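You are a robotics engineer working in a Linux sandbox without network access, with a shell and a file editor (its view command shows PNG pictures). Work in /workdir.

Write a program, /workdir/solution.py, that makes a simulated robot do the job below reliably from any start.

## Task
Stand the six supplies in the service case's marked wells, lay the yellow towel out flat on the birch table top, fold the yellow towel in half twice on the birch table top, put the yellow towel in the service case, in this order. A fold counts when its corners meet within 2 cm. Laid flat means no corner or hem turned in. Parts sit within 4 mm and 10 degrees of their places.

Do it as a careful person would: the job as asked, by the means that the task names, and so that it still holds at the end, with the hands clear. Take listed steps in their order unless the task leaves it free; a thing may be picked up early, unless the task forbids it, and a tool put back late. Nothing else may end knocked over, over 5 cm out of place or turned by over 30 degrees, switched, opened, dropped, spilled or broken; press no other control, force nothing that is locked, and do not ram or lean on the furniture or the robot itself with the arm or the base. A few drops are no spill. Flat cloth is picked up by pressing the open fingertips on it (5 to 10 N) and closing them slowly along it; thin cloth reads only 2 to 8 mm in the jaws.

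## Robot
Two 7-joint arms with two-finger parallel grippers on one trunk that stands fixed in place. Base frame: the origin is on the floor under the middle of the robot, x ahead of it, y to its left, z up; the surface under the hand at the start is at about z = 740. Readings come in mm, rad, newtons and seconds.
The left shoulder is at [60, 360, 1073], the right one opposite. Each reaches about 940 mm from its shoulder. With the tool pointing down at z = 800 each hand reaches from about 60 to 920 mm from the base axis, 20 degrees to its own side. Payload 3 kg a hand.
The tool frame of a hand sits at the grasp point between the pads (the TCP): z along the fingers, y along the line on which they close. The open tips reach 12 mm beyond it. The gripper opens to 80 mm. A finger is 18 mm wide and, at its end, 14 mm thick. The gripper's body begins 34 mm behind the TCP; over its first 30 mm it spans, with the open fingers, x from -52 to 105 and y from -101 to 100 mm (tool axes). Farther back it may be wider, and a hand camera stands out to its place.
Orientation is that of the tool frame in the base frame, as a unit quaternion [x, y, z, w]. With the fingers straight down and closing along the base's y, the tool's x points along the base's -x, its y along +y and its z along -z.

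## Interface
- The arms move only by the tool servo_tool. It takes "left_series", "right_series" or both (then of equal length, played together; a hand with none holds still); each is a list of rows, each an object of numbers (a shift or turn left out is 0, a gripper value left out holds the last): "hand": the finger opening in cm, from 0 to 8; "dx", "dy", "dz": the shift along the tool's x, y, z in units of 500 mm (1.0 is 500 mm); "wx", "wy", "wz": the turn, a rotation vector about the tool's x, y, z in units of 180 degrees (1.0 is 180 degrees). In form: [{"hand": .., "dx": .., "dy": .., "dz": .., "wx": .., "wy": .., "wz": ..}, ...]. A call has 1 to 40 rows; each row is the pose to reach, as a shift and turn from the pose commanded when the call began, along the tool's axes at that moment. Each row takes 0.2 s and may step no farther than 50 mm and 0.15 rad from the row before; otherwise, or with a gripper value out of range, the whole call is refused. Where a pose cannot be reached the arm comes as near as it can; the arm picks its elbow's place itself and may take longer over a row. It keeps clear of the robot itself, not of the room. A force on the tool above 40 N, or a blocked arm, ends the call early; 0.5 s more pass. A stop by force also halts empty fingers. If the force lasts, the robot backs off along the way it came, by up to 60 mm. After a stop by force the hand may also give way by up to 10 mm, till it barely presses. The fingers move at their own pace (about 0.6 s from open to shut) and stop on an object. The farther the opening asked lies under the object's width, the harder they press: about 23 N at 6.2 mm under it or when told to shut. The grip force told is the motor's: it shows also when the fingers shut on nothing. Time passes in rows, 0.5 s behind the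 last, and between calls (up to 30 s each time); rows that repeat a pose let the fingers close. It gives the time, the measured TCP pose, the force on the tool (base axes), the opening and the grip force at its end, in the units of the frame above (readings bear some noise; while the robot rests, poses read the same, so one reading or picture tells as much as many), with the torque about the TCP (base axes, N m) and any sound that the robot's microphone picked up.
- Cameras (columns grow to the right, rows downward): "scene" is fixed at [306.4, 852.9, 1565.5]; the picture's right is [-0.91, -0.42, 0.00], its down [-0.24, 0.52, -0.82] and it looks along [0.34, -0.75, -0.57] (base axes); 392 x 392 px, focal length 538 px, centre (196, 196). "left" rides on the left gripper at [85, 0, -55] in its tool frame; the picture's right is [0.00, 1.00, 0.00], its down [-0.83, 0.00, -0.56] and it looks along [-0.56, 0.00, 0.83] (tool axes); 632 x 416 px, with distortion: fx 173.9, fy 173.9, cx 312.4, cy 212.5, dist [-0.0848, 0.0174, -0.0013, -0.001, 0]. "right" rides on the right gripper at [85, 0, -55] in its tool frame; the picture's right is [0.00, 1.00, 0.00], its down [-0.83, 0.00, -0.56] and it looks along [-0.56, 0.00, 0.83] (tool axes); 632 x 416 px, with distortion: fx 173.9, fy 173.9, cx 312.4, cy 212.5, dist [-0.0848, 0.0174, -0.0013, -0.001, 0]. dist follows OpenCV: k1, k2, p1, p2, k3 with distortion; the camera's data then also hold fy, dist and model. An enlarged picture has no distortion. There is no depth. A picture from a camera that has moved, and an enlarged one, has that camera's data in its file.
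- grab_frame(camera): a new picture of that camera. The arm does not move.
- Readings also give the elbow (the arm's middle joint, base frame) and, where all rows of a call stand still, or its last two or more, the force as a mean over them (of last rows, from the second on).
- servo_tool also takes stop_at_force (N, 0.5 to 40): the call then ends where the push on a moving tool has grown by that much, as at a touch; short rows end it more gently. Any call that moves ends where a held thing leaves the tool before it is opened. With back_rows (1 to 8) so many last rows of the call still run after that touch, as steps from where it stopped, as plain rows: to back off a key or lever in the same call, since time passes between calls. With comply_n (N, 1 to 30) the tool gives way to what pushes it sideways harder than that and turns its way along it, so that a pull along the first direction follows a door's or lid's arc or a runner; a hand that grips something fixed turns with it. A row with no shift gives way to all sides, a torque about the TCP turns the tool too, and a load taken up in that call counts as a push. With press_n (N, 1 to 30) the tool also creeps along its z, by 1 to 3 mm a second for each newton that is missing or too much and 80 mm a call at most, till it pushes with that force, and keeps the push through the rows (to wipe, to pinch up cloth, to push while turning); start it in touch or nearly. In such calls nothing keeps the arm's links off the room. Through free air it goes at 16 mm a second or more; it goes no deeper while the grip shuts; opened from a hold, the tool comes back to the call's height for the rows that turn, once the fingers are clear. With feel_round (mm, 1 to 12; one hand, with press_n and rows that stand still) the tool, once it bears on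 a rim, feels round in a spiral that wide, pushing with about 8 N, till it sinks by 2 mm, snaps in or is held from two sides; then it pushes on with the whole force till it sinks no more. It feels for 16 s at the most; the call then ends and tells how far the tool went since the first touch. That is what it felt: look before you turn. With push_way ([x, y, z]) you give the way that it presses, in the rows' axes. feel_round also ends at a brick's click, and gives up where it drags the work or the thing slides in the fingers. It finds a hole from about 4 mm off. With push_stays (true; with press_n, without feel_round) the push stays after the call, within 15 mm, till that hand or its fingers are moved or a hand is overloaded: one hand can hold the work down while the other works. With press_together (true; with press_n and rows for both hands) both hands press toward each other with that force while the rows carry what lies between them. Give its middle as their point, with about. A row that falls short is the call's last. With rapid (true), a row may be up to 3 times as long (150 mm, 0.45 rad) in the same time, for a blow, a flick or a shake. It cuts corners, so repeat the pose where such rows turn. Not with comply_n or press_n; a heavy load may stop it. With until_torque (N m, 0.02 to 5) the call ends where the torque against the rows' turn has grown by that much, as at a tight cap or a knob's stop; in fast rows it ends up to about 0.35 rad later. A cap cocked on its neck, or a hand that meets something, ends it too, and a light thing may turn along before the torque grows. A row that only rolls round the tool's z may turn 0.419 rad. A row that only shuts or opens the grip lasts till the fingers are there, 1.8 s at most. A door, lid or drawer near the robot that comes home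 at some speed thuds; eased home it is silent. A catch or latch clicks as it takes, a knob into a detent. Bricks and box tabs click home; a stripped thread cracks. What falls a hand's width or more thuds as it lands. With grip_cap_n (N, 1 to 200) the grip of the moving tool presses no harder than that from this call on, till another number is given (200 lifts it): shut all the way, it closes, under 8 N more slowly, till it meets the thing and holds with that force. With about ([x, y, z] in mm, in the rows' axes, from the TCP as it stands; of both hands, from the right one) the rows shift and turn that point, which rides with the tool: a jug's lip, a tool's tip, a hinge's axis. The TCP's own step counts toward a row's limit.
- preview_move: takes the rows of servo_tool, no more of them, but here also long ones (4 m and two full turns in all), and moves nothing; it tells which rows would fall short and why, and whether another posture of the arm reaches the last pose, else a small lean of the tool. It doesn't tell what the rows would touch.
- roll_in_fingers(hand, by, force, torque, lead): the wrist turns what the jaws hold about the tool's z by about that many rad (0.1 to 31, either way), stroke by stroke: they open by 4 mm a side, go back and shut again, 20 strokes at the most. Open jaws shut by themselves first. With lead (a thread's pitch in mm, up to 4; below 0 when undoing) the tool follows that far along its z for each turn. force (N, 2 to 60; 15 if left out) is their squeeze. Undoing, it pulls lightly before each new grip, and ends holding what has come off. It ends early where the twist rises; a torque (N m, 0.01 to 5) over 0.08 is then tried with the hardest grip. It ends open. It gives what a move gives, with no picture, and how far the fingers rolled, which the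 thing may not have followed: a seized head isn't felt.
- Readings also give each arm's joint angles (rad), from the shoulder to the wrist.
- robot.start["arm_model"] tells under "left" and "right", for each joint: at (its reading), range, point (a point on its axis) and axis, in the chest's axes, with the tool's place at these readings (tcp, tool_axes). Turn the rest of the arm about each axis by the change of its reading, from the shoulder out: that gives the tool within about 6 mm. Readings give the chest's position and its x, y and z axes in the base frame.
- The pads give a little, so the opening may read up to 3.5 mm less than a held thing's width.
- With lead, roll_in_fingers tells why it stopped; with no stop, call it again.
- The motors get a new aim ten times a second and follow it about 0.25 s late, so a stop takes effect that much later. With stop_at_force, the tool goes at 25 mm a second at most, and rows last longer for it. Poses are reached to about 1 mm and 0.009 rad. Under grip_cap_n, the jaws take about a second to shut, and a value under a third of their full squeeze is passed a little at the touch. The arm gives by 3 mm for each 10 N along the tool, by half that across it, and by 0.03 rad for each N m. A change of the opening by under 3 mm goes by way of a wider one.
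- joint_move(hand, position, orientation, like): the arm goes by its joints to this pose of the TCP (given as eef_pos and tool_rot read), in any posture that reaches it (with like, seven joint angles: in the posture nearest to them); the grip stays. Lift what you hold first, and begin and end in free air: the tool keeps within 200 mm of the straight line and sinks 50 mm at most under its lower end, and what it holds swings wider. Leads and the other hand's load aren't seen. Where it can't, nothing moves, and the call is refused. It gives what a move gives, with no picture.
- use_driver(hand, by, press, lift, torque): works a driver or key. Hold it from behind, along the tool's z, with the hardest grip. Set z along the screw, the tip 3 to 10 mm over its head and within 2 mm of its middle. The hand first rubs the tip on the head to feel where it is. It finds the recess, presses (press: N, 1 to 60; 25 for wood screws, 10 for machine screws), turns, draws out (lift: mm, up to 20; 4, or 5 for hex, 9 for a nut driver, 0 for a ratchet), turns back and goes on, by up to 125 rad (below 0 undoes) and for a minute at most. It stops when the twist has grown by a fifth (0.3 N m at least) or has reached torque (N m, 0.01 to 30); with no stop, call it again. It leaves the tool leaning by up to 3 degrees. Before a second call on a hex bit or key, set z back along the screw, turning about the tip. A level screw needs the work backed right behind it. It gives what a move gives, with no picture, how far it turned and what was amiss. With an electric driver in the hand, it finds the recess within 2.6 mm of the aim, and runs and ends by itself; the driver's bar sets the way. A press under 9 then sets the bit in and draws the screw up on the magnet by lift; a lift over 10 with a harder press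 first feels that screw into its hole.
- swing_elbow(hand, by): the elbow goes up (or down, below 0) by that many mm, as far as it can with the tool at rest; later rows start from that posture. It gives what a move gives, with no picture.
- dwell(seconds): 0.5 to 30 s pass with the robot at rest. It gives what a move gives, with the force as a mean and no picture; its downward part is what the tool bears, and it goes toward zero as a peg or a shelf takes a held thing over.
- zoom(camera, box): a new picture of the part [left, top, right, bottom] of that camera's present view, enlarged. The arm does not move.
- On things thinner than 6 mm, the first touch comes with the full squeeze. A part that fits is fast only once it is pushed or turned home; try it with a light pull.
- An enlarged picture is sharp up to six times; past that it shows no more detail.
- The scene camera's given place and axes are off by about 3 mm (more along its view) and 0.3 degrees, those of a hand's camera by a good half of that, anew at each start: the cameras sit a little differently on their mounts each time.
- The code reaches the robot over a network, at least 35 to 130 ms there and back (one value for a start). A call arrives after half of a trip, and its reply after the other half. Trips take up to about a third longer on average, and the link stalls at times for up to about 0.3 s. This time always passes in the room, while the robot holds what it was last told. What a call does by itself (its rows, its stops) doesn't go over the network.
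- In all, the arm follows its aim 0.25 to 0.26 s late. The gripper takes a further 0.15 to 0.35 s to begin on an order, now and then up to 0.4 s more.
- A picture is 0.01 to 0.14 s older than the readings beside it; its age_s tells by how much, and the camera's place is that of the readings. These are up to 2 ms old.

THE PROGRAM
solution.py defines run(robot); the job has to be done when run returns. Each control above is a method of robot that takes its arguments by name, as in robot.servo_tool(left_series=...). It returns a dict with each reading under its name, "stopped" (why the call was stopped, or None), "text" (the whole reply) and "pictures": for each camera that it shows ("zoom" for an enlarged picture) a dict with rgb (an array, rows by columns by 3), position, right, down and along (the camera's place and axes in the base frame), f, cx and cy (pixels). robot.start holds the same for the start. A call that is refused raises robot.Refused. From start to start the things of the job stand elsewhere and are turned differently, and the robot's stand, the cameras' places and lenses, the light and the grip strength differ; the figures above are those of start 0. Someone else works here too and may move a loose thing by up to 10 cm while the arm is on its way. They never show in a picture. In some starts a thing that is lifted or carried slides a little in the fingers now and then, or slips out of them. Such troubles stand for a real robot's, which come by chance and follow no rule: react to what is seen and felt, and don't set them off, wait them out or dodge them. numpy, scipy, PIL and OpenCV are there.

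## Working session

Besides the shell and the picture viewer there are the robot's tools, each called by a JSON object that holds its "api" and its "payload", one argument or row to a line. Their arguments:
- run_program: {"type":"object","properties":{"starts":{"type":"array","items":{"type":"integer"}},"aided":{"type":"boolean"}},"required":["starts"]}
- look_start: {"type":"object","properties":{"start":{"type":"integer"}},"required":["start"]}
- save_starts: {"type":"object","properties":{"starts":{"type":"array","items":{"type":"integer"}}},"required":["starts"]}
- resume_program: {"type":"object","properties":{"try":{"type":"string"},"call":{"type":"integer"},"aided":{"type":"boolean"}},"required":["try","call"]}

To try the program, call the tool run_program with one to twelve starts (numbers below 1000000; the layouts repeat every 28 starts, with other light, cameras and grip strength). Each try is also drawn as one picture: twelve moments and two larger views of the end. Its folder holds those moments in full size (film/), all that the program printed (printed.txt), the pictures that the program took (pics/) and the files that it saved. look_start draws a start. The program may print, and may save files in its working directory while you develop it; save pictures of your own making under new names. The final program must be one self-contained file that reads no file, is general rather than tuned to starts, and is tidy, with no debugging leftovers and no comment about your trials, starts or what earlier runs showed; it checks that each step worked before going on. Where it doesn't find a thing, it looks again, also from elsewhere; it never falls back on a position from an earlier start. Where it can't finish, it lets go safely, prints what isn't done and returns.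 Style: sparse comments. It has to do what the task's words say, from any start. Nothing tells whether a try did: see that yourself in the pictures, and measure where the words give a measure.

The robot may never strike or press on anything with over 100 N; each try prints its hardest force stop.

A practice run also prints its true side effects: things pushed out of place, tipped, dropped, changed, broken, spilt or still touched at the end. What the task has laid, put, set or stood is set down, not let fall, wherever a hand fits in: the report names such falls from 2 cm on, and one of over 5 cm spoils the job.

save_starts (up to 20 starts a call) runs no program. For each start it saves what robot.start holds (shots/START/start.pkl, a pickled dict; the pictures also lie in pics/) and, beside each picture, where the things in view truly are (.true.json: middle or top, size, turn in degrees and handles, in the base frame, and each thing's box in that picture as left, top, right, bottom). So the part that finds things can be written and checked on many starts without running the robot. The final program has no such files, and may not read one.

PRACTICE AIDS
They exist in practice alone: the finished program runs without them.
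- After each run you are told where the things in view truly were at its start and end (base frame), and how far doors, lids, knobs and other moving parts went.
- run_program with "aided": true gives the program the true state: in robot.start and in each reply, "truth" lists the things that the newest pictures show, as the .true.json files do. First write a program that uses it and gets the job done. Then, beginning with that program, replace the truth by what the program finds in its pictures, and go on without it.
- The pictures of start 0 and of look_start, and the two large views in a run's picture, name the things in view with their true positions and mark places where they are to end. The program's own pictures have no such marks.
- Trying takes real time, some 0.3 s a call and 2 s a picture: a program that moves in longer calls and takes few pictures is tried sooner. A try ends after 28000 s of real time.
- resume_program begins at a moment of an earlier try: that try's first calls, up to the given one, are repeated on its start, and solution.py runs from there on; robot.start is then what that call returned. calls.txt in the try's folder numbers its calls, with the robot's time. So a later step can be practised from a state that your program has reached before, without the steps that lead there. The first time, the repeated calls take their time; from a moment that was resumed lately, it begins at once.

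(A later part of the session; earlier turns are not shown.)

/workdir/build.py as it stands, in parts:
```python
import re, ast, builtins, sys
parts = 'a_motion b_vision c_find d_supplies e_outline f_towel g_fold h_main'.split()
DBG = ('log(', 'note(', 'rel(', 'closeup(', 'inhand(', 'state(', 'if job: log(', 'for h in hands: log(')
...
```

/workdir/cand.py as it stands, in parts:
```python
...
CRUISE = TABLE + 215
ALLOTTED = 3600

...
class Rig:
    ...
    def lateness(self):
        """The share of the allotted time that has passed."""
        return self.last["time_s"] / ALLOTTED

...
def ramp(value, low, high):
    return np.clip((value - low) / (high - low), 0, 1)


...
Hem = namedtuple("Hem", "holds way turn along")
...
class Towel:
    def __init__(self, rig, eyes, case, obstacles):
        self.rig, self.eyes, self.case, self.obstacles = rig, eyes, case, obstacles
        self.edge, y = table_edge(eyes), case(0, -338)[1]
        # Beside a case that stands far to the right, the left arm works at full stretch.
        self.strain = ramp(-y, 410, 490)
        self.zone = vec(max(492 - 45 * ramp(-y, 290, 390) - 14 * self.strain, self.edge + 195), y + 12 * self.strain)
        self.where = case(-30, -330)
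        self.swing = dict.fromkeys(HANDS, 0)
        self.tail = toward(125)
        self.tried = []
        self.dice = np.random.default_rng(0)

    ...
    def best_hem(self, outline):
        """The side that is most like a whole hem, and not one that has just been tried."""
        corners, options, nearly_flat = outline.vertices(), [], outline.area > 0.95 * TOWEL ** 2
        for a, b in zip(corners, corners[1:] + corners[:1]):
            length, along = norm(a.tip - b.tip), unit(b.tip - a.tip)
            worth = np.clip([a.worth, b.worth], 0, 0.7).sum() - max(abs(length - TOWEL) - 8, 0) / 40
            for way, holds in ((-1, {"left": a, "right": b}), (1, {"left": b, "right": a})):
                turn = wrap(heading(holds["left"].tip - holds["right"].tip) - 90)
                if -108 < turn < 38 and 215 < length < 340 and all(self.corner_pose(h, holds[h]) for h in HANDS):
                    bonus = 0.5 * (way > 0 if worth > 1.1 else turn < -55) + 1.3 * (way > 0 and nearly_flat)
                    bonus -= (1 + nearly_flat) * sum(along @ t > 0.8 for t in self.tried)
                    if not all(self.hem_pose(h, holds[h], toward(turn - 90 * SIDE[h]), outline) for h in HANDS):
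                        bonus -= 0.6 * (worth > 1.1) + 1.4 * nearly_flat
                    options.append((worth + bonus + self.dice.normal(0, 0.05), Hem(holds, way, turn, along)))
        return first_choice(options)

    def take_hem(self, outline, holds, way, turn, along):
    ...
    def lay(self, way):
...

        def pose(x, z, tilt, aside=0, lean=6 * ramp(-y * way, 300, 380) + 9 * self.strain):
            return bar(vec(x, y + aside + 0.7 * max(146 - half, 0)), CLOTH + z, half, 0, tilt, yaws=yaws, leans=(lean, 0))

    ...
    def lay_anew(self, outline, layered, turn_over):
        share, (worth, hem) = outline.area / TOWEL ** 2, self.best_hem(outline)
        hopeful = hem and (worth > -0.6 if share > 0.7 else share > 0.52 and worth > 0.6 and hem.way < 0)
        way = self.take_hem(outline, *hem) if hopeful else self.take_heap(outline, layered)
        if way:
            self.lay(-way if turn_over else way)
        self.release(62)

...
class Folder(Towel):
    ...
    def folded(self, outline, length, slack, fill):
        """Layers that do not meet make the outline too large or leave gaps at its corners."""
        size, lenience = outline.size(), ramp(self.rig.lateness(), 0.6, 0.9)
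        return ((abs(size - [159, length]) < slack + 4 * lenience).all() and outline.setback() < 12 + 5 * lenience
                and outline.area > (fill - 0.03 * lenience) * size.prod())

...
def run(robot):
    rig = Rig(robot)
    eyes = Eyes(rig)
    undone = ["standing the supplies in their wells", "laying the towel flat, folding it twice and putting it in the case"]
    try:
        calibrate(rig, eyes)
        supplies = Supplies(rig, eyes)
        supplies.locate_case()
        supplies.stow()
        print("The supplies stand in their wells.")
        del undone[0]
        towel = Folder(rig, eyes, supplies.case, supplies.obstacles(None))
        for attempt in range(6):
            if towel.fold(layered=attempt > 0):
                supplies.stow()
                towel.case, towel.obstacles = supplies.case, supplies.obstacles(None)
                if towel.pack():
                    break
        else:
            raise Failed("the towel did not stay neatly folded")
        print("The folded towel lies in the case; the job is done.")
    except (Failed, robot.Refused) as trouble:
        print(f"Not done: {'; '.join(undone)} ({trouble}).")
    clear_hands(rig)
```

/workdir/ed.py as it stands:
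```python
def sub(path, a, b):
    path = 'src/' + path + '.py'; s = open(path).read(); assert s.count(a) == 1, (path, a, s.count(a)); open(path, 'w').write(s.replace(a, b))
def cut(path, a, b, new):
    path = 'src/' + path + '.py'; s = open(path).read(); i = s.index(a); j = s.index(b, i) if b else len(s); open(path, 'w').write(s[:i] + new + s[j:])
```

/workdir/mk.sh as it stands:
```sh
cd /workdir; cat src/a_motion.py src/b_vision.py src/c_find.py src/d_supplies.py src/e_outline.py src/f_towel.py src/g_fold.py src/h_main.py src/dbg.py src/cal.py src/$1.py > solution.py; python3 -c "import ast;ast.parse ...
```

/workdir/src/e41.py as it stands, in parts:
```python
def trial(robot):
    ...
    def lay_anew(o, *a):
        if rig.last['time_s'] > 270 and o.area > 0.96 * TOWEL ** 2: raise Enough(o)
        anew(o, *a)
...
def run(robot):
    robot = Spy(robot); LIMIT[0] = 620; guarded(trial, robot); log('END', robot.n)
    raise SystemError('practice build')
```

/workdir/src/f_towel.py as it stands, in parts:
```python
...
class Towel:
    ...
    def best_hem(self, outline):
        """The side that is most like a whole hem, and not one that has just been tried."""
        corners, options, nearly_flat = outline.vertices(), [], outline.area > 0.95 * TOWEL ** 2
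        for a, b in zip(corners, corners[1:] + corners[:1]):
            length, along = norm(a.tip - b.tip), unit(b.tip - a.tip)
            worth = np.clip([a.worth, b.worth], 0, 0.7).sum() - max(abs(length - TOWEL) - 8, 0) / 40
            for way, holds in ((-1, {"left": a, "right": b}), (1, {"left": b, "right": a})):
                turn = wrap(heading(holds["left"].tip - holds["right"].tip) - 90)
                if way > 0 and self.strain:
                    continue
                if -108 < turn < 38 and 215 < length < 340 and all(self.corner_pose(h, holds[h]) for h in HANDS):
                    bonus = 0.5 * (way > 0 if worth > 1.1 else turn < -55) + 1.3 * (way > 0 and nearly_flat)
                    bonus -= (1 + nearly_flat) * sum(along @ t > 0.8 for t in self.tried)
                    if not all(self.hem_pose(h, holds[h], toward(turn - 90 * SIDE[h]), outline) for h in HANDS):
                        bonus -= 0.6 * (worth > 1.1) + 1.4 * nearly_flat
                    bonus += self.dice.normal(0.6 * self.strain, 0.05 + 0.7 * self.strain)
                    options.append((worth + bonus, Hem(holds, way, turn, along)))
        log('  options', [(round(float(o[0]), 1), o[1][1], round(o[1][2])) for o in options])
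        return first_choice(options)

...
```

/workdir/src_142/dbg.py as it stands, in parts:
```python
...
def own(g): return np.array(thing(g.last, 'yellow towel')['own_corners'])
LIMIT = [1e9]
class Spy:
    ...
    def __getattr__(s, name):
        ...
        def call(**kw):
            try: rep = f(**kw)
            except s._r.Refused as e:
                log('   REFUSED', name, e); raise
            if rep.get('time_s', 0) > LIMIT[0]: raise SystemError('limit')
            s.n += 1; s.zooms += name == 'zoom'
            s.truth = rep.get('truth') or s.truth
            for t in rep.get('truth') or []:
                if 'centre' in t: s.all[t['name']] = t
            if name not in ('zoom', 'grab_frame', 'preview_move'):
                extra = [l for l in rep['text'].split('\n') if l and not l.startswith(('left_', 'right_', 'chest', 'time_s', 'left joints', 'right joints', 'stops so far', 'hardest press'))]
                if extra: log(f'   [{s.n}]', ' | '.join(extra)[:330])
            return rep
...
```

View /workdir/v/a.png

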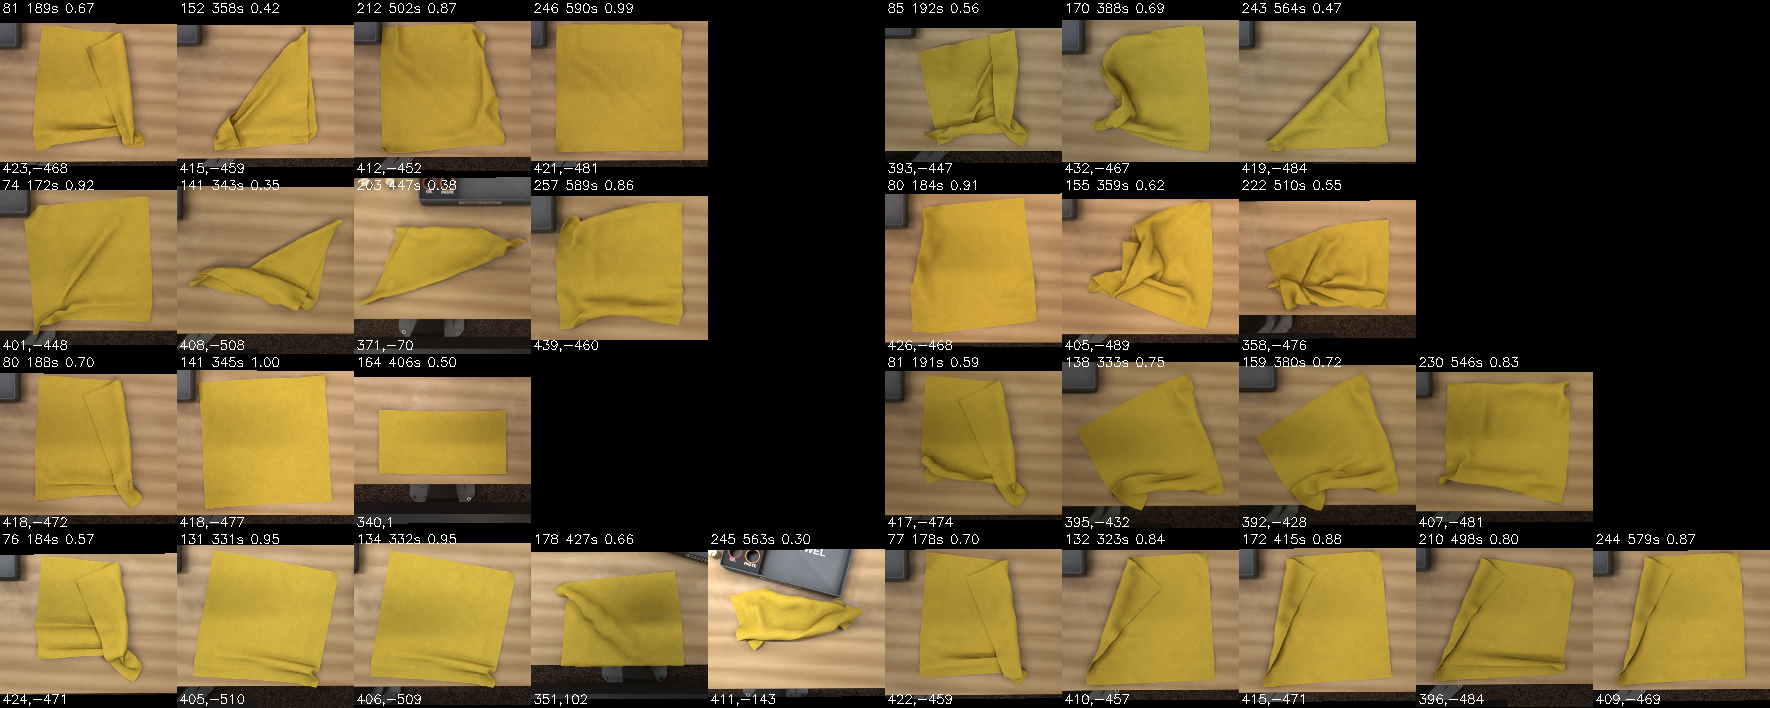

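```bash
cd /workdir && python3 - <<'E'
from ed import *
sub('f_towel', ' - 14 * self.strain, self.edge + 195), y + 12 * self.strain)', ', self.edge + 195), y + 8 * self.strain)')
sub('f_towel', '+ 9 * self.strain):', '+ 10 * self.strain):')
sub('f_towel', '''                    bonus += self.dice.normal(0.6 * self.strain, 0.05 + 0.7 * self.strain)
                    options.append((worth + bonus, Hem(holds, way, turn, along)))
''', '''                    options.append((worth + bonus + self.dice.normal(0, 0.05), Hem(holds, way, turn, along)))
''')
sub('f_towel', '''        self.tried = []
        self.dice''', '''        self.tried, self.repeats = [], 0
        self.dice''')
sub('f_towel', '''        way = self.take_hem(outline, *hem) if hopeful''', '''        if self.strain:
            hopeful = hem and share > 0.7 and self.repeats < 1 + (share > 0.9)
        self.repeats = self.repeats + 1 if hopeful else 0
        way = self.take_hem(outline, *hem) if hopeful''')
sub('a_motion', 'ALLOTTED = 3600', 'ALLOTTED = 7200')
sub('g_fold', 'ramp(self.rig.lateness(), 0.6, 0.9)', 'ramp(self.rig.lateness(), 0.3, 0.45)')
sub('h_main', 'for attempt in range(6):', 'for attempt in range(10):')
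sub('e41', "> 270 and o.area > 0.96", "> 330 and o.area > 0.975")
sub('e41', "LIMIT[0] = 620;", "LIMIT[0] = 900;")
sub('dbg', "if rep.get('time_s', 0) > LIMIT[0]:", "if rep.get('time_s', 0) > LIMIT[0] or time.time() - T0 > 2100:")
sub('dbg', "LIMIT = [1e9]", "LIMIT = [1e9]; T0 = time.time()")
E
grep -n "lateness" src/[a-h]_*.py; python3 build.py cand.py; sh mk.sh e41
```

```text
src/a_motion.py:101:    def lateness(self):
src/f_towel.py:404:            if self.rig.lateness() > 1:
src/g_fold.py:185:        size, lenience = outline.size(), ramp(self.rig.lateness(), 0.3, 0.45)
undefined {'trouble'}
unused defs []
1606 lines
```

{"api": "run_program", "payload": {
  "starts": [21,49,77,105,133,161,189,217,50,85],
  "aided": true
}}

```text
start 21: the program crashed; ended at 894 s after 372 calls; force stops 0; side effects: call towel is still touched; picture: runs/144_start21/film.png
truly, at the start (base frame, mm): air duster can middle [780.0, -188.0, 789.0], turned -66.0 degrees; screen cleaner bottle middle [798.0, -250.0, 781.0], turned -94.0 degrees; foam swab tube middle [758.0, -16.0, 782.0], turned -42.0 degrees; thermal paste jar middle [802.0, -304.0, 763.0], turned 58.0 degrees; fan oil bottle middle [762.0, -79.0, 773.0], turned 13.0 degrees; solder coil tube middle [826.0, -3.0, 776.0], turned -109.0 degrees; yellow towel middle [559.0, -451.0, 759.0], its own corners [[680.0, -468.0, 747.0], [618.0, -495.0, 741.0], [524.0, -527.0, 741.0], [504.0, -314.0, 742.0]], 30% lying open; birch table top top [661.0, -235.0, 740.0], turned 90.0 degrees; service case top [621.0, -203.0, 747.0], turned 90.0 degrees; amplifier knob middle [571.0, 55.0, 749.0], turned -65.0 degrees; amplifier knob middle [627.0, 55.0, 749.0], turned -110.0 degrees; service case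 middle [621.0, -160.0, 756.0], turned -90.0 degrees; fuse cap middle [683.0, 55.0, 753.0], turned -90.0 degrees; tube shield middle [739.0, 55.0, 771.0], turned -90.0 degrees; amplifier knob middle [571.0, 115.0, 749.0], turned -130.0 degrees; amplifier knob middle [627.0, 115.0, 749.0], turned -30.0 degrees
truly, at the end (base frame, mm): air duster can middle [780.0, -188.0, 789.0], turned -66.0 degrees; screen cleaner bottle middle [798.0, -250.0, 781.0], turned -94.0 degrees; foam swab tube middle [758.0, -16.0, 782.0], turned -42.0 degrees; thermal paste jar middle [802.0, -304.0, 763.0], turned 58.0 degrees; fan oil bottle middle [762.0, -79.0, 773.0], turned 13.0 degrees; solder coil tube middle [826.0, -3.0, 776.0], turned -109.0 degrees; yellow towel middle [369.0, 56.0, 743.0], its own corners [[353.0, -110.0, 743.0], [353.0, -109.0, 741.0], [252.0, 176.0, 741.0], [268.0, 166.0, 742.0]], 48% lying open; birch table top top [661.0, -235.0, 740.0], turned 90.0 degrees; service case top [621.0, -203.0, 747.0], turned 90.0 degrees; amplifier knob middle [571.0, 55.0, 749.0], turned -65.0 degrees; amplifier knob middle [571.0, 115.0, 749.0], turned -130.0 degrees; amplifier knob middle [627.0, 55.0, 749.0], turned -110.0 degrees; amplifier knob middle [627.0, 115.0, 749.0], turned -30.0 degrees; fuse cap middle [683.0, 55.0, 753.0], turned -90.0 degrees; amplifier knob middle [683.0, 115.0, 749.0], turned -80.0 degrees; service case middle [621.0, -160.0, 756.0], turned -90.0 degrees
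forced on
The towel lies flat.
The towel is folded to 161 by 323 mm.
Traceback (most recent call last):
  File "solution.py", line 1763, in run
    raise SystemError('practice build')
SystemError: practice build

start 49: the program crashed; ended at 858 s after 360 calls; force stops 0; side effects: call towel is still touched; picture: runs/144_start49/film.png
truly, at the start (base frame, mm): air duster can middle [780.0, -188.0, 789.0], turned -66.0 degrees; screen cleaner bottle middle [798.0, -250.0, 781.0], turned -94.0 degrees; foam swab tube middle [758.0, -16.0, 782.0], turned -42.0 degrees; thermal paste jar middle [802.0, -304.0, 763.0], turned 58.0 degrees; fan oil bottle middle [762.0, -79.0, 773.0], turned 13.0 degrees; solder coil tube middle [826.0, -3.0, 776.0], turned -109.0 degrees; yellow towel middle [559.0, -451.0, 759.0], its own corners [[680.0, -468.0, 747.0], [618.0, -495.0, 741.0], [524.0, -527.0, 741.0], [504.0, -314.0, 742.0]], 30% lying open; birch table top top [661.0, -235.0, 740.0], turned 90.0 degrees; service case top [621.0, -203.0, 747.0], turned 90.0 degrees; tube shield middle [739.0, 55.0, 771.0], turned -90.0 degrees; fuse cap middle [683.0, 55.0, 753.0], turned -90.0 degrees; amplifier knob middle [627.0, 55.0, 749.0], turned -110.0 degrees; amplifier knob middle [571.0, 55.0, 749.0], turned -65.0 degrees; amplifier knob middle [627.0, 115.0, 749.0], turned -30.0 degrees; amplifier knob middle [571.0, 115.0, 749.0], turned -130.0 degrees; amplifier knob middle [683.0, 115.0, 749.0], turned -80.0 degrees
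truly, at the end (base frame, mm): air duster can middle [780.0, -188.0, 789.0], turned -66.0 degrees; screen cleaner bottle middle [798.0, -250.0, 781.0], turned -94.0 degrees; foam swab tube middle [758.0, -16.0, 782.0], turned -42.0 degrees; thermal paste jar middle [802.0, -304.0, 763.0], turned 58.0 degrees; fan oil bottle middle [762.0, -79.0, 773.0], turned 13.0 degrees; solder coil tube middle [826.0, -3.0, 776.0], turned -109.0 degrees; yellow towel middle [382.0, -495.0, 744.0], its own corners [[499.0, -669.0, 741.0], [308.0, -621.0, 744.0], [252.0, -332.0, 743.0], [510.0, -368.0, 741.0]], 76% lying open; birch table top top [661.0, -235.0, 740.0], turned 90.0 degrees; service case top [621.0, -203.0, 747.0], turned 90.0 degrees; service case middle [621.0, -160.0, 756.0], turned -90.0 degrees
Traceback (most recent call last):
  File "solution.py", line 1763, in run
    raise SystemError('practice build')
SystemError: practice build

start 77: the program crashed; ended at 462 s after 185 calls; force stops 0; side effects: none; picture: runs/144_start77/film.png
truly, at the start (base frame, mm): air duster can middle [780.0, -188.0, 789.0], turned -66.0 degrees; screen cleaner bottle middle [798.0, -250.0, 781.0], turned -94.0 degrees; foam swab tube middle [758.0, -16.0, 782.0], turned -42.0 degrees; thermal paste jar middle [802.0, -304.0, 763.0], turned 58.0 degrees; fan oil bottle middle [762.0, -79.0, 773.0], turned 13.0 degrees; solder coil tube middle [826.0, -3.0, 776.0], turned -109.0 degrees; yellow towel middle [559.0, -451.0, 759.0], its own corners [[680.0, -468.0, 747.0], [618.0, -495.0, 741.0], [524.0, -527.0, 741.0], [504.0, -314.0, 742.0]], 30% lying open; birch table top top [661.0, -235.0, 740.0], turned 90.0 degrees; service case top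 [621.0, -203.0, 747.0], turned 90.0 degrees; amplifier knob middle [571.0, 55.0, 749.0], turned -65.0 degrees; amplifier knob middle [627.0, 55.0, 749.0], turned -110.0 degrees; amplifier knob middle [571.0, 115.0, 749.0], turned -130.0 degrees; amplifier knob middle [627.0, 115.0, 749.0], turned -30.0 degrees; fuse cap middle [683.0, 55.0, 753.0], turned -90.0 degrees; tube shield middle [739.0, 55.0, 771.0], turned -90.0 degrees; amplifier knob middle [683.0, 115.0, 749.0], turned -80.0 degrees
truly, at the end (base frame, mm): air duster can middle [780.0, -188.0, 789.0], turned -66.0 degrees; screen cleaner bottle middle [798.0, -250.0, 781.0], turned -94.0 degrees; foam swab tube middle [758.0, -16.0, 782.0], turned -42.0 degrees; thermal paste jar middle [802.0, -304.0, 763.0], turned 58.0 degrees; fan oil bottle middle [762.0, -79.0, 773.0], turned 13.0 degrees; solder coil tube middle [826.0, -3.0, 776.0], turned -109.0 degrees; yellow towel middle [337.0, -4.0, 742.0], its own corners [[263.0, 154.0, 741.0], [265.0, -162.0, 741.0], [265.0, -165.0, 742.0], [263.0, 153.0, 747.0]], 52% lying open; birch table top top [661.0, -235.0, 740.0], turned 90.0 degrees; service case top [621.0, -203.0, 747.0], turned 90.0 degrees; amplifier knob middle [571.0, 55.0, 749.0], turned -65.0 degrees; cartridge fuse middle [595.0, 527.0, 760.0], turned 90.0 degrees; pilot bulb middle [595.0, 633.0, 763.0], turned -90.0 degrees; amplifier knob middle [571.0, 115.0, 749.0], turned -130.0 degrees; preamp tube middle [649.0, 527.0, 782.0], turned -10.0 degrees; amplifier knob middle [627.0, 55.0, 749.0], turned -110.0 degrees; preamp tube middle [649.0, 633.0, 782.0], turned -50.0 degrees
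The towel lies flat.
The fold is not neat, so the towel is laid out again.
False
Traceback (most recent call last):
  File "solution.py", line 1763, in run
    raise SystemError('practice build')
SystemError: practice build

start 105: the program crashed; ended at 387 s after 158 calls; force stops 0; side effects: none; picture: runs/144_start105/film.png
truly, at the start (base frame, mm): air duster can middle [780.0, -188.0, 789.0], turned -66.0 degrees; screen cleaner bottle middle [798.0, -250.0, 781.0], turned -94.0 degrees; foam swab tube middle [758.0, -16.0, 782.0], turned -42.0 degrees; thermal paste jar middle [802.0, -304.0, 763.0], turned 58.0 degrees; fan oil bottle middle [762.0, -79.0, 773.0], turned 13.0 degrees; solder coil tube middle [826.0, -3.0, 776.0], turned -109.0 degrees; yellow towel middle [559.0, -451.0, 759.0], its own corners [[680.0, -468.0, 747.0], [618.0, -495.0, 741.0], [524.0, -527.0, 741.0], [504.0, -314.0, 742.0]], 30% lying open; birch table top top [661.0, -235.0, 740.0], turned 90.0 degrees; service case top [621.0, -203.0, 747.0], turned 90.0 degrees; tube shield middle [739.0, 55.0, 771.0], turned -90.0 degrees; fuse cap middle [683.0, 55.0, 753.0], turned -90.0 degrees; amplifier knob middle [627.0, 55.0, 749.0], turned -110.0 degrees; service case middle [621.0, -160.0, 756.0], turned -90.0 degrees; amplifier knob middle [571.0, 55.0, 749.0], turned -65.0 degrees; tube shield middle [795.0, 55.0, 771.0], turned -90.0 degrees; amplifier knob middle [627.0, 115.0, 749.0], turned -30.0 degrees
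truly, at the end (base frame, mm): air duster can middle [780.0, -188.0, 789.0], turned -66.0 degrees; screen cleaner bottle middle [798.0, -250.0, 781.0], turned -94.0 degrees; foam swab tube middle [758.0, -16.0, 782.0], turned -42.0 degrees; thermal paste jar middle [802.0, -304.0, 763.0], turned 58.0 degrees; fan oil bottle middle [762.0, -79.0, 773.0], turned 13.0 degrees; solder coil tube middle [826.0, -3.0, 776.0], turned -109.0 degrees; yellow towel middle [339.0, -1.0, 742.0], its own corners [[267.0, -161.0, 746.0], [268.0, -160.0, 744.0], [266.0, 157.0, 741.0], [265.0, 157.0, 744.0]], 52% lying open; birch table top top [661.0, -235.0, 740.0], turned 90.0 degrees; service case top [621.0, -203.0, 747.0], turned 90.0 degrees; amplifier knob middle [571.0, 55.0, 749.0], turned -65.0 degrees; cartridge fuse middle [595.0, 527.0, 760.0], turned 90.0 degrees; pilot bulb middle [595.0, 633.0, 763.0], turned -90.0 degrees; amplifier knob middle [571.0, 115.0, 749.0], turned -130.0 degrees; preamp tube middle [649.0, 527.0, 782.0], turned -10.0 degrees; amplifier knob middle [627.0, 55.0, 749.0], turned -110.0 degrees; preamp tube middle [649.0, 633.0, 782.0], turned -50.0 degrees
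The towel lies flat.
The fold is not neat, so the towel is laid out again.
False
Traceback (most recent call last):
  File "solution.py", line 1763, in run
    raise SystemError('practice build')
SystemError: practice build

start 133: the program crashed; ended at 623 s after 270 calls; force stops 2, the hardest at 40 N; side effects: none; picture: runs/144_start133/film.png
truly, at the start (base frame, mm): air duster can middle [780.0, -188.0, 789.0], turned -66.0 degrees; screen cleaner bottle middle [798.0, -250.0, 781.0], turned -94.0 degrees; foam swab tube middle [758.0, -16.0, 782.0], turned -42.0 degrees; thermal paste jar middle [802.0, -304.0, 763.0], turned 58.0 degrees; fan oil bottle middle [762.0, -79.0, 773.0], turned 13.0 degrees; solder coil tube middle [826.0, -3.0, 776.0], turned -109.0 degrees; yellow towel middle [559.0, -451.0, 759.0], its own corners [[680.0, -468.0, 747.0], [618.0, -495.0, 741.0], [524.0, -527.0, 741.0], [504.0, -314.0, 742.0]], 30% lying open; birch table top top [661.0, -235.0, 740.0], turned 90.0 degrees; service case top [621.0, -203.0, 747.0], turned 90.0 degrees; amplifier knob middle [571.0, 55.0, 749.0], turned -65.0 degrees; amplifier knob middle [627.0, 55.0, 749.0], turned -110.0 degrees; fuse cap middle [683.0, 55.0, 753.0], turned -90.0 degrees; tube shield middle [739.0, 55.0, 771.0], turned -90.0 degrees; service case middle [621.0, -160.0, 756.0], turned -90.0 degrees; amplifier knob middle [571.0, 115.0, 749.0], turned -130.0 degrees; amplifier knob middle [627.0, 115.0, 749.0], turned -30.0 degrees
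truly, at the end (base frame, mm): air duster can middle [780.0, -188.0, 789.0], turned -66.0 degrees; screen cleaner bottle middle [798.0, -250.0, 781.0], turned -94.0 degrees; foam swab tube middle [758.0, -16.0, 782.0], turned -42.0 degrees; thermal paste jar middle [802.0, -304.0, 763.0], turned 58.0 degrees; fan oil bottle middle [762.0, -79.0, 773.0], turned 13.0 degrees; solder coil tube middle [826.0, -3.0, 776.0], turned -109.0 degrees; yellow towel middle [339.0, -2.0, 742.0], its own corners [[267.0, 157.0, 742.0], [267.0, 154.0, 741.0], [268.0, -161.0, 744.0], [284.0, -144.0, 743.0]], 52% lying open; birch table top top [661.0, -235.0, 740.0], turned 90.0 degrees; service case top [621.0, -203.0, 747.0], turned 90.0 degrees; amplifier knob middle [571.0, 55.0, 749.0], turned -65.0 degrees; cartridge fuse middle [595.0, 527.0, 760.0], turned 90.0 degrees; pilot bulb middle [595.0, 633.0, 763.0], turned -90.0 degrees; amplifier knob middle [571.0, 115.0, 749.0], turned -130.0 degrees; preamp tube middle [649.0, 527.0, 782.0], turned -10.0 degrees; amplifier knob middle [627.0, 55.0, 749.0], turned -110.0 degrees; preamp tube middle [649.0, 633.0, 782.0], turned -50.0 degrees
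forced on
The towel lies flat.
The fold is not neat, so the towel is laid out again.
False
Traceback (most recent call last):
  File "solution.py", line 1763, in run
    raise SystemError('practice build')
SystemError: practice build

start 161: the program crashed; ended at 884 s after 364 calls; force stops 0; side effects: call towel is still touched; picture: runs/144_start161/film.png
truly, at the start (base frame, mm): air duster can middle [780.0, -188.0, 789.0], turned -66.0 degrees; screen cleaner bottle middle [798.0, -250.0, 781.0], turned -94.0 degrees; foam swab tube middle [758.0, -16.0, 782.0], turned -42.0 degrees; thermal paste jar middle [802.0, -304.0, 763.0], turned 58.0 degrees; fan oil bottle middle [762.0, -79.0, 773.0], turned 13.0 degrees; solder coil tube middle [826.0, -3.0, 776.0], turned -109.0 degrees; yellow towel middle [559.0, -451.0, 759.0], its own corners [[680.0, -468.0, 747.0], [618.0, -495.0, 741.0], [524.0, -527.0, 741.0], [504.0, -314.0, 742.0]], 30% lying open; birch table top top [661.0, -235.0, 740.0], turned 90.0 degrees; service case top [621.0, -203.0, 747.0], turned 90.0 degrees; tube shield middle [739.0, 55.0, 771.0], turned -90.0 degrees; amplifier knob middle [627.0, 55.0, 749.0], turned -110.0 degrees; fuse cap middle [683.0, 55.0, 753.0], turned -90.0 degrees; amplifier knob middle [571.0, 55.0, 749.0], turned -65.0 degrees; amplifier knob middle [627.0, 115.0, 749.0], turned -30.0 degrees; amplifier knob middle [571.0, 115.0, 749.0], turned -130.0 degrees; service case middle [621.0, -160.0, 756.0], turned -90.0 degrees
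truly, at the end (base frame, mm): air duster can middle [780.0, -188.0, 789.0], turned -66.0 degrees; screen cleaner bottle middle [798.0, -250.0, 781.0], turned -94.0 degrees; foam swab tube middle [758.0, -16.0, 782.0], turned -42.0 degrees; thermal paste jar middle [802.0, -304.0, 763.0], turned 58.0 degrees; fan oil bottle middle [762.0, -79.0, 773.0], turned 13.0 degrees; solder coil tube middle [826.0, -3.0, 776.0], turned -109.0 degrees; yellow towel middle [417.0, 37.0, 747.0], its own corners [[510.0, -158.0, 750.0], [370.0, 18.0, 741.0], [437.0, 248.0, 742.0], [372.0, -46.0, 741.0]], 41% lying open; birch table top top [661.0, -235.0, 740.0], turned 90.0 degrees; service case top [621.0, -203.0, 747.0], turned 90.0 degrees; amplifier knob middle [571.0, 115.0, 749.0], turned -130.0 degrees; tube amplifier chassis middle [641.0, 315.0, 799.0], turned -90.0 degrees; amplifier knob middle [571.0, 55.0, 749.0], turned -65.0 degrees; amplifier knob middle [627.0, 115.0, 749.0], turned -30.0 degrees; amplifier knob middle [627.0, 55.0, 749.0], turned -110.0 degrees; amplifier knob middle [683.0, 115.0, 749.0], turned -80.0 degrees; service case middle [621.0, -160.0, 756.0], turned -90.0 degrees
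Traceback (most recent call last):
  File "solution.py", line 1763, in run
    raise SystemError('practice build')
SystemError: practice build

start 189: the program crashed; ended at 765 s after 334 calls; force stops 3, the hardest at 40 N; side effects: none; picture: runs/144_start189/film.png
truly, at the start (base frame, mm): air duster can middle [780.0, -188.0, 789.0], turned -66.0 degrees; screen cleaner bottle middle [798.0, -250.0, 781.0], turned -94.0 degrees; foam swab tube middle [758.0, -16.0, 782.0], turned -42.0 degrees; thermal paste jar middle [802.0, -304.0, 763.0], turned 58.0 degrees; fan oil bottle middle [762.0, -79.0, 773.0], turned 13.0 degrees; solder coil tube middle [826.0, -3.0, 776.0], turned -109.0 degrees; yellow towel middle [559.0, -451.0, 759.0], its own corners [[680.0, -468.0, 747.0], [618.0, -495.0, 741.0], [524.0, -527.0, 741.0], [504.0, -314.0, 742.0]], 30% lying open; birch table top top [661.0, -235.0, 740.0], turned 90.0 degrees; service case top [621.0, -203.0, 747.0], turned 90.0 degrees; amplifier knob middle [571.0, 55.0, 749.0], turned -65.0 degrees; amplifier knob middle [627.0, 55.0, 749.0], turned -110.0 degrees; tube shield middle [739.0, 55.0, 771.0], turned -90.0 degrees; fuse cap middle [683.0, 55.0, 753.0], turned -90.0 degrees; service case middle [621.0, -160.0, 756.0], turned -90.0 degrees; amplifier knob middle [571.0, 115.0, 749.0], turned -130.0 degrees; amplifier knob middle [627.0, 115.0, 749.0], turned -30.0 degrees
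truly, at the end (base frame, mm): air duster can middle [780.0, -188.0, 789.0], turned -66.0 degrees; screen cleaner bottle middle [798.0, -250.0, 781.0], turned -94.0 degrees; foam swab tube middle [758.0, -16.0, 782.0], turned -42.0 degrees; thermal paste jar middle [802.0, -304.0, 763.0], turned 58.0 degrees; fan oil bottle middle [762.0, -79.0, 773.0], turned 13.0 degrees; solder coil tube middle [826.0, -3.0, 776.0], turned -109.0 degrees; yellow towel middle [364.0, 58.0, 746.0], its own corners [[296.0, -31.0, 746.0], [299.0, -26.0, 743.0], [260.0, 54.0, 741.0], [256.0, 41.0, 741.0]], 29% lying open; birch table top top [661.0, -235.0, 740.0], turned 90.0 degrees; service case top [621.0, -203.0, 747.0], turned 90.0 degrees; amplifier knob middle [571.0, 55.0, 749.0], turned -65.0 degrees; cartridge fuse middle [595.0, 527.0, 760.0], turned 90.0 degrees; amplifier knob middle [571.0, 115.0, 749.0], turned -130.0 degrees; pilot bulb middle [595.0, 633.0, 763.0], turned -90.0 degrees; preamp tube middle [649.0, 527.0, 782.0], turned -10.0 degrees; amplifier knob middle [627.0, 55.0, 749.0], turned -110.0 degrees; preamp tube middle [649.0, 633.0, 782.0], turned -50.0 degrees
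The towel lies flat.
The towel is folded to 159 by 321 mm.
The fold is not neat, so the towel is laid out again.
False
Traceback (most recent call last):
  File "solution.py", line 1763, in run
    raise SystemError('practice build')
SystemError: practice build

start 217: the program crashed; ended at 544 s after 256 calls; force stops 0; side effects: none; picture: runs/144_start217/film.png
truly, at the start (base frame, mm): air duster can middle [780.0, -188.0, 789.0], turned -66.0 degrees; screen cleaner bottle middle [798.0, -250.0, 781.0], turned -94.0 degrees; foam swab tube middle [758.0, -16.0, 782.0], turned -42.0 degrees; thermal paste jar middle [802.0, -304.0, 763.0], turned 58.0 degrees; fan oil bottle middle [762.0, -79.0, 773.0], turned 13.0 degrees; solder coil tube middle [826.0, -3.0, 776.0], turned -109.0 degrees; yellow towel middle [559.0, -451.0, 759.0], its own corners [[680.0, -468.0, 747.0], [618.0, -495.0, 741.0], [524.0, -527.0, 741.0], [504.0, -314.0, 742.0]], 30% lying open; birch table top top [661.0, -235.0, 740.0], turned 90.0 degrees; service case top [621.0, -203.0, 747.0], turned 90.0 degrees; preamp tube middle [649.0, 527.0, 782.0], turned -10.0 degrees; preamp tube middle [649.0, 633.0, 782.0], turned -50.0 degrees; power tube middle [703.0, 527.0, 796.0], turned -125.0 degrees; preamp tube middle [703.0, 580.0, 782.0], turned -90.0 degrees; tube block middle [676.0, 580.0, 750.0], turned -90.0 degrees; filter capacitor middle [703.0, 633.0, 784.0], turned -60.0 degrees; tube amplifier chassis middle [641.0, 315.0, 799.0], turned -90.0 degrees
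truly, at the end (base frame, mm): air duster can middle [780.0, -188.0, 789.0], turned -66.0 degrees; screen cleaner bottle middle [798.0, -250.0, 781.0], turned -94.0 degrees; foam swab tube middle [758.0, -16.0, 782.0], turned -42.0 degrees; thermal paste jar middle [802.0, -304.0, 763.0], turned 58.0 degrees; fan oil bottle middle [762.0, -79.0, 773.0], turned 13.0 degrees; solder coil tube middle [826.0, -3.0, 776.0], turned -109.0 degrees; yellow towel middle [624.0, -210.0, 751.0], its own corners [[552.0, -285.0, 748.0], [548.0, -281.0, 749.0], [550.0, -289.0, 754.0], [555.0, -291.0, 755.0]], 27% lying open; birch table top top [661.0, -235.0, 740.0], turned 90.0 degrees; service case top [621.0, -203.0, 747.0], turned 90.0 degrees; service case middle [621.0, -160.0, 756.0], turned -90.0 degrees; preamp tube middle [649.0, 527.0, 782.0], turned -10.0 degrees; preamp tube middle [649.0, 633.0, 782.0], turned -50.0 degrees; service kit leaflet middle [967.0, -118.0, 873.0], turned -89.0 degrees; tube shield middle [739.0, 55.0, 771.0], turned -90.0 degrees; power tube middle [703.0, 527.0, 796.0], turned -125.0 degrees; tube block middle [676.0, 580.0, 750.0], turned -90.0 degrees
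The towel lies flat.
The towel is folded to 161 by 320 mm.
The towel is folded to 164 by 164 mm.
True
Traceback (most recent call last):
  File "solution.py", line 1763, in run
    raise SystemError('practice build')
SystemError: practice build

start 50: the program crashed; ended at 466 s after 219 calls; force stops 2, the hardest at 40 N; side effects: none; picture: runs/144_start50/film.png
truly, at the start (base frame, mm): air duster can middle [804.0, -3.0, 789.0], turned -85.0 degrees; screen cleaner bottle middle [772.0, -98.0, 781.0], turned -105.0 degrees; foam swab tube middle [813.0, 280.0, 782.0], turned -34.0 degrees; thermal paste jar middle [770.0, 156.0, 763.0], turned 93.0 degrees; fan oil bottle middle [796.0, 229.0, 773.0], turned 8.0 degrees; solder coil tube middle [795.0, 111.0, 776.0], turned -74.0 degrees; yellow towel middle [598.0, -149.0, 760.0], its own corners [[711.0, -104.0, 746.0], [684.0, -168.0, 741.0], [582.0, -243.0, 741.0], [511.0, -55.0, 741.0]], 24% lying open; birch table top top [661.0, 65.0, 740.0], turned 90.0 degrees; service case top [621.0, 97.0, 747.0], turned 90.0 degrees; amplifier knob middle [571.0, 355.0, 749.0], turned -65.0 degrees; amplifier knob middle [627.0, 355.0, 749.0], turned -110.0 degrees; amplifier knob middle [571.0, 415.0, 749.0], turned -130.0 degrees; service case middle [621.0, 140.0, 756.0], turned -90.0 degrees; fuse cap middle [683.0, 355.0, 753.0], turned -90.0 degrees; amplifier knob middle [627.0, 415.0, 749.0], turned -30.0 degrees; tube shield middle [739.0, 355.0, 771.0], turned -90.0 degrees
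truly, at the end (base frame, mm): air duster can middle [804.0, -3.0, 789.0], turned -85.0 degrees; screen cleaner bottle middle [772.0, -98.0, 781.0], turned -105.0 degrees; foam swab tube middle [813.0, 280.0, 782.0], turned -34.0 degrees; thermal paste jar middle [770.0, 156.0, 763.0], turned 93.0 degrees; fan oil bottle middle [796.0, 229.0, 773.0], turned 8.0 degrees; solder coil tube middle [795.0, 111.0, 776.0], turned -74.0 degrees; yellow towel middle [621.0, 90.0, 752.0], its own corners [[547.0, 16.0, 749.0], [549.0, 13.0, 748.0], [559.0, 6.0, 755.0], [547.0, 13.0, 751.0]], 26% lying open; birch table top top [661.0, 65.0, 740.0], turned 90.0 degrees; service case top [621.0, 96.0, 747.0], turned 90.0 degrees; service case middle [621.0, 140.0, 756.0], turned -90.0 degrees; tube amplifier chassis middle [641.0, 615.0, 799.0], turned -90.0 degrees; amplifier knob middle [571.0, 415.0, 749.0], turned -130.0 degrees; amplifier knob middle [571.0, 355.0, 749.0], turned -65.0 degrees; amplifier knob middle [627.0, 415.0, 749.0], turned -30.0 degrees; service kit leaflet middle [951.0, 134.0, 873.0], turned -89.0 degrees; amplifier knob middle [627.0, 355.0, 749.0], turned -110.0 degrees
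The towel lies flat.
The towel is folded to 160 by 318 mm.
The towel is folded to 162 by 163 mm.
True
Traceback (most recent call last):
  File "solution.py", line 1763, in run
    raise SystemError('practice build')
SystemError: practice build

start 85: the program crashed; ended at 779 s after 342 calls; force stops 1, the hardest at 40 N; side effects: none; picture: runs/144_start85/film.png
truly, at the start (base frame, mm): air duster can middle [819.0, 12.0, 789.0], turned -53.0 degrees; screen cleaner bottle middle [790.0, -180.0, 781.0], turned 74.0 degrees; foam swab tube middle [765.0, 86.0, 782.0], turned -42.0 degrees; thermal paste jar middle [769.0, -75.0, 763.0], turned 136.0 degrees; fan oil bottle middle [810.0, -236.0, 773.0], turned -70.0 degrees; solder coil tube middle [829.0, -76.0, 776.0], turned -100.0 degrees; yellow towel middle [598.0, -334.0, 763.0], its own corners [[678.0, -277.0, 741.0], [652.0, -369.0, 741.0], [542.0, -382.0, 756.0], [547.0, -207.0, 741.0]], 22% lying open; birch table top top [661.0, -135.0, 740.0], turned 90.0 degrees; service case top [621.0, -103.0, 747.0], turned 90.0 degrees; service case middle [621.0, -60.0, 756.0], turned -90.0 degrees; tube shield middle [739.0, 155.0, 771.0], turned -90.0 degrees; fuse cap middle [683.0, 155.0, 753.0], turned -90.0 degrees; amplifier knob middle [627.0, 155.0, 749.0], turned -110.0 degrees; amplifier knob middle [571.0, 155.0, 749.0], turned -65.0 degrees; tube shield middle [795.0, 155.0, 771.0], turned -90.0 degrees; amplifier knob middle [627.0, 215.0, 749.0], turned -30.0 degrees
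truly, at the end (base frame, mm): air duster can middle [819.0, 12.0, 789.0], turned -53.0 degrees; screen cleaner bottle middle [790.0, -180.0, 781.0], turned 74.0 degrees; foam swab tube middle [765.0, 86.0, 782.0], turned -42.0 degrees; thermal paste jar middle [769.0, -75.0, 763.0], turned 136.0 degrees; fan oil bottle middle [810.0, -236.0, 773.0], turned -70.0 degrees; solder coil tube middle [829.0, -76.0, 776.0], turned -100.0 degrees; yellow towel middle [623.0, -105.0, 752.0], its own corners [[552.0, -183.0, 750.0], [550.0, -179.0, 749.0], [548.0, -178.0, 751.0], [548.0, -177.0, 752.0]], 25% lying open; birch table top top [661.0, -135.0, 740.0], turned 90.0 degrees; service case top [621.0, -103.0, 747.0], turned 90.0 degrees; service case middle [621.0, -60.0, 756.0], turned -90.0 degrees; cartridge fuse middle [595.0, 627.0, 760.0], turned 90.0 degrees; service kit leaflet middle [961.0, -51.0, 873.0], turned -91.0 degrees; preamp tube middle [649.0, 627.0, 782.0], turned -10.0 degrees; pilot bulb middle [595.0, 733.0, 763.0], turned -90.0 degrees; tube shield middle [739.0, 155.0, 771.0], turned -90.0 degrees; tube amplifier chassis middle [641.0, 415.0, 799.0], turned -90.0 degrees
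The towel lies flat.
The towel is folded to 160 by 319 mm.
The towel is folded to 161 by 162 mm.
True
Traceback (most recent call last):
  File "solution.py", line 1763, in run
    raise SystemError('practice build')
SystemError: practice build
```

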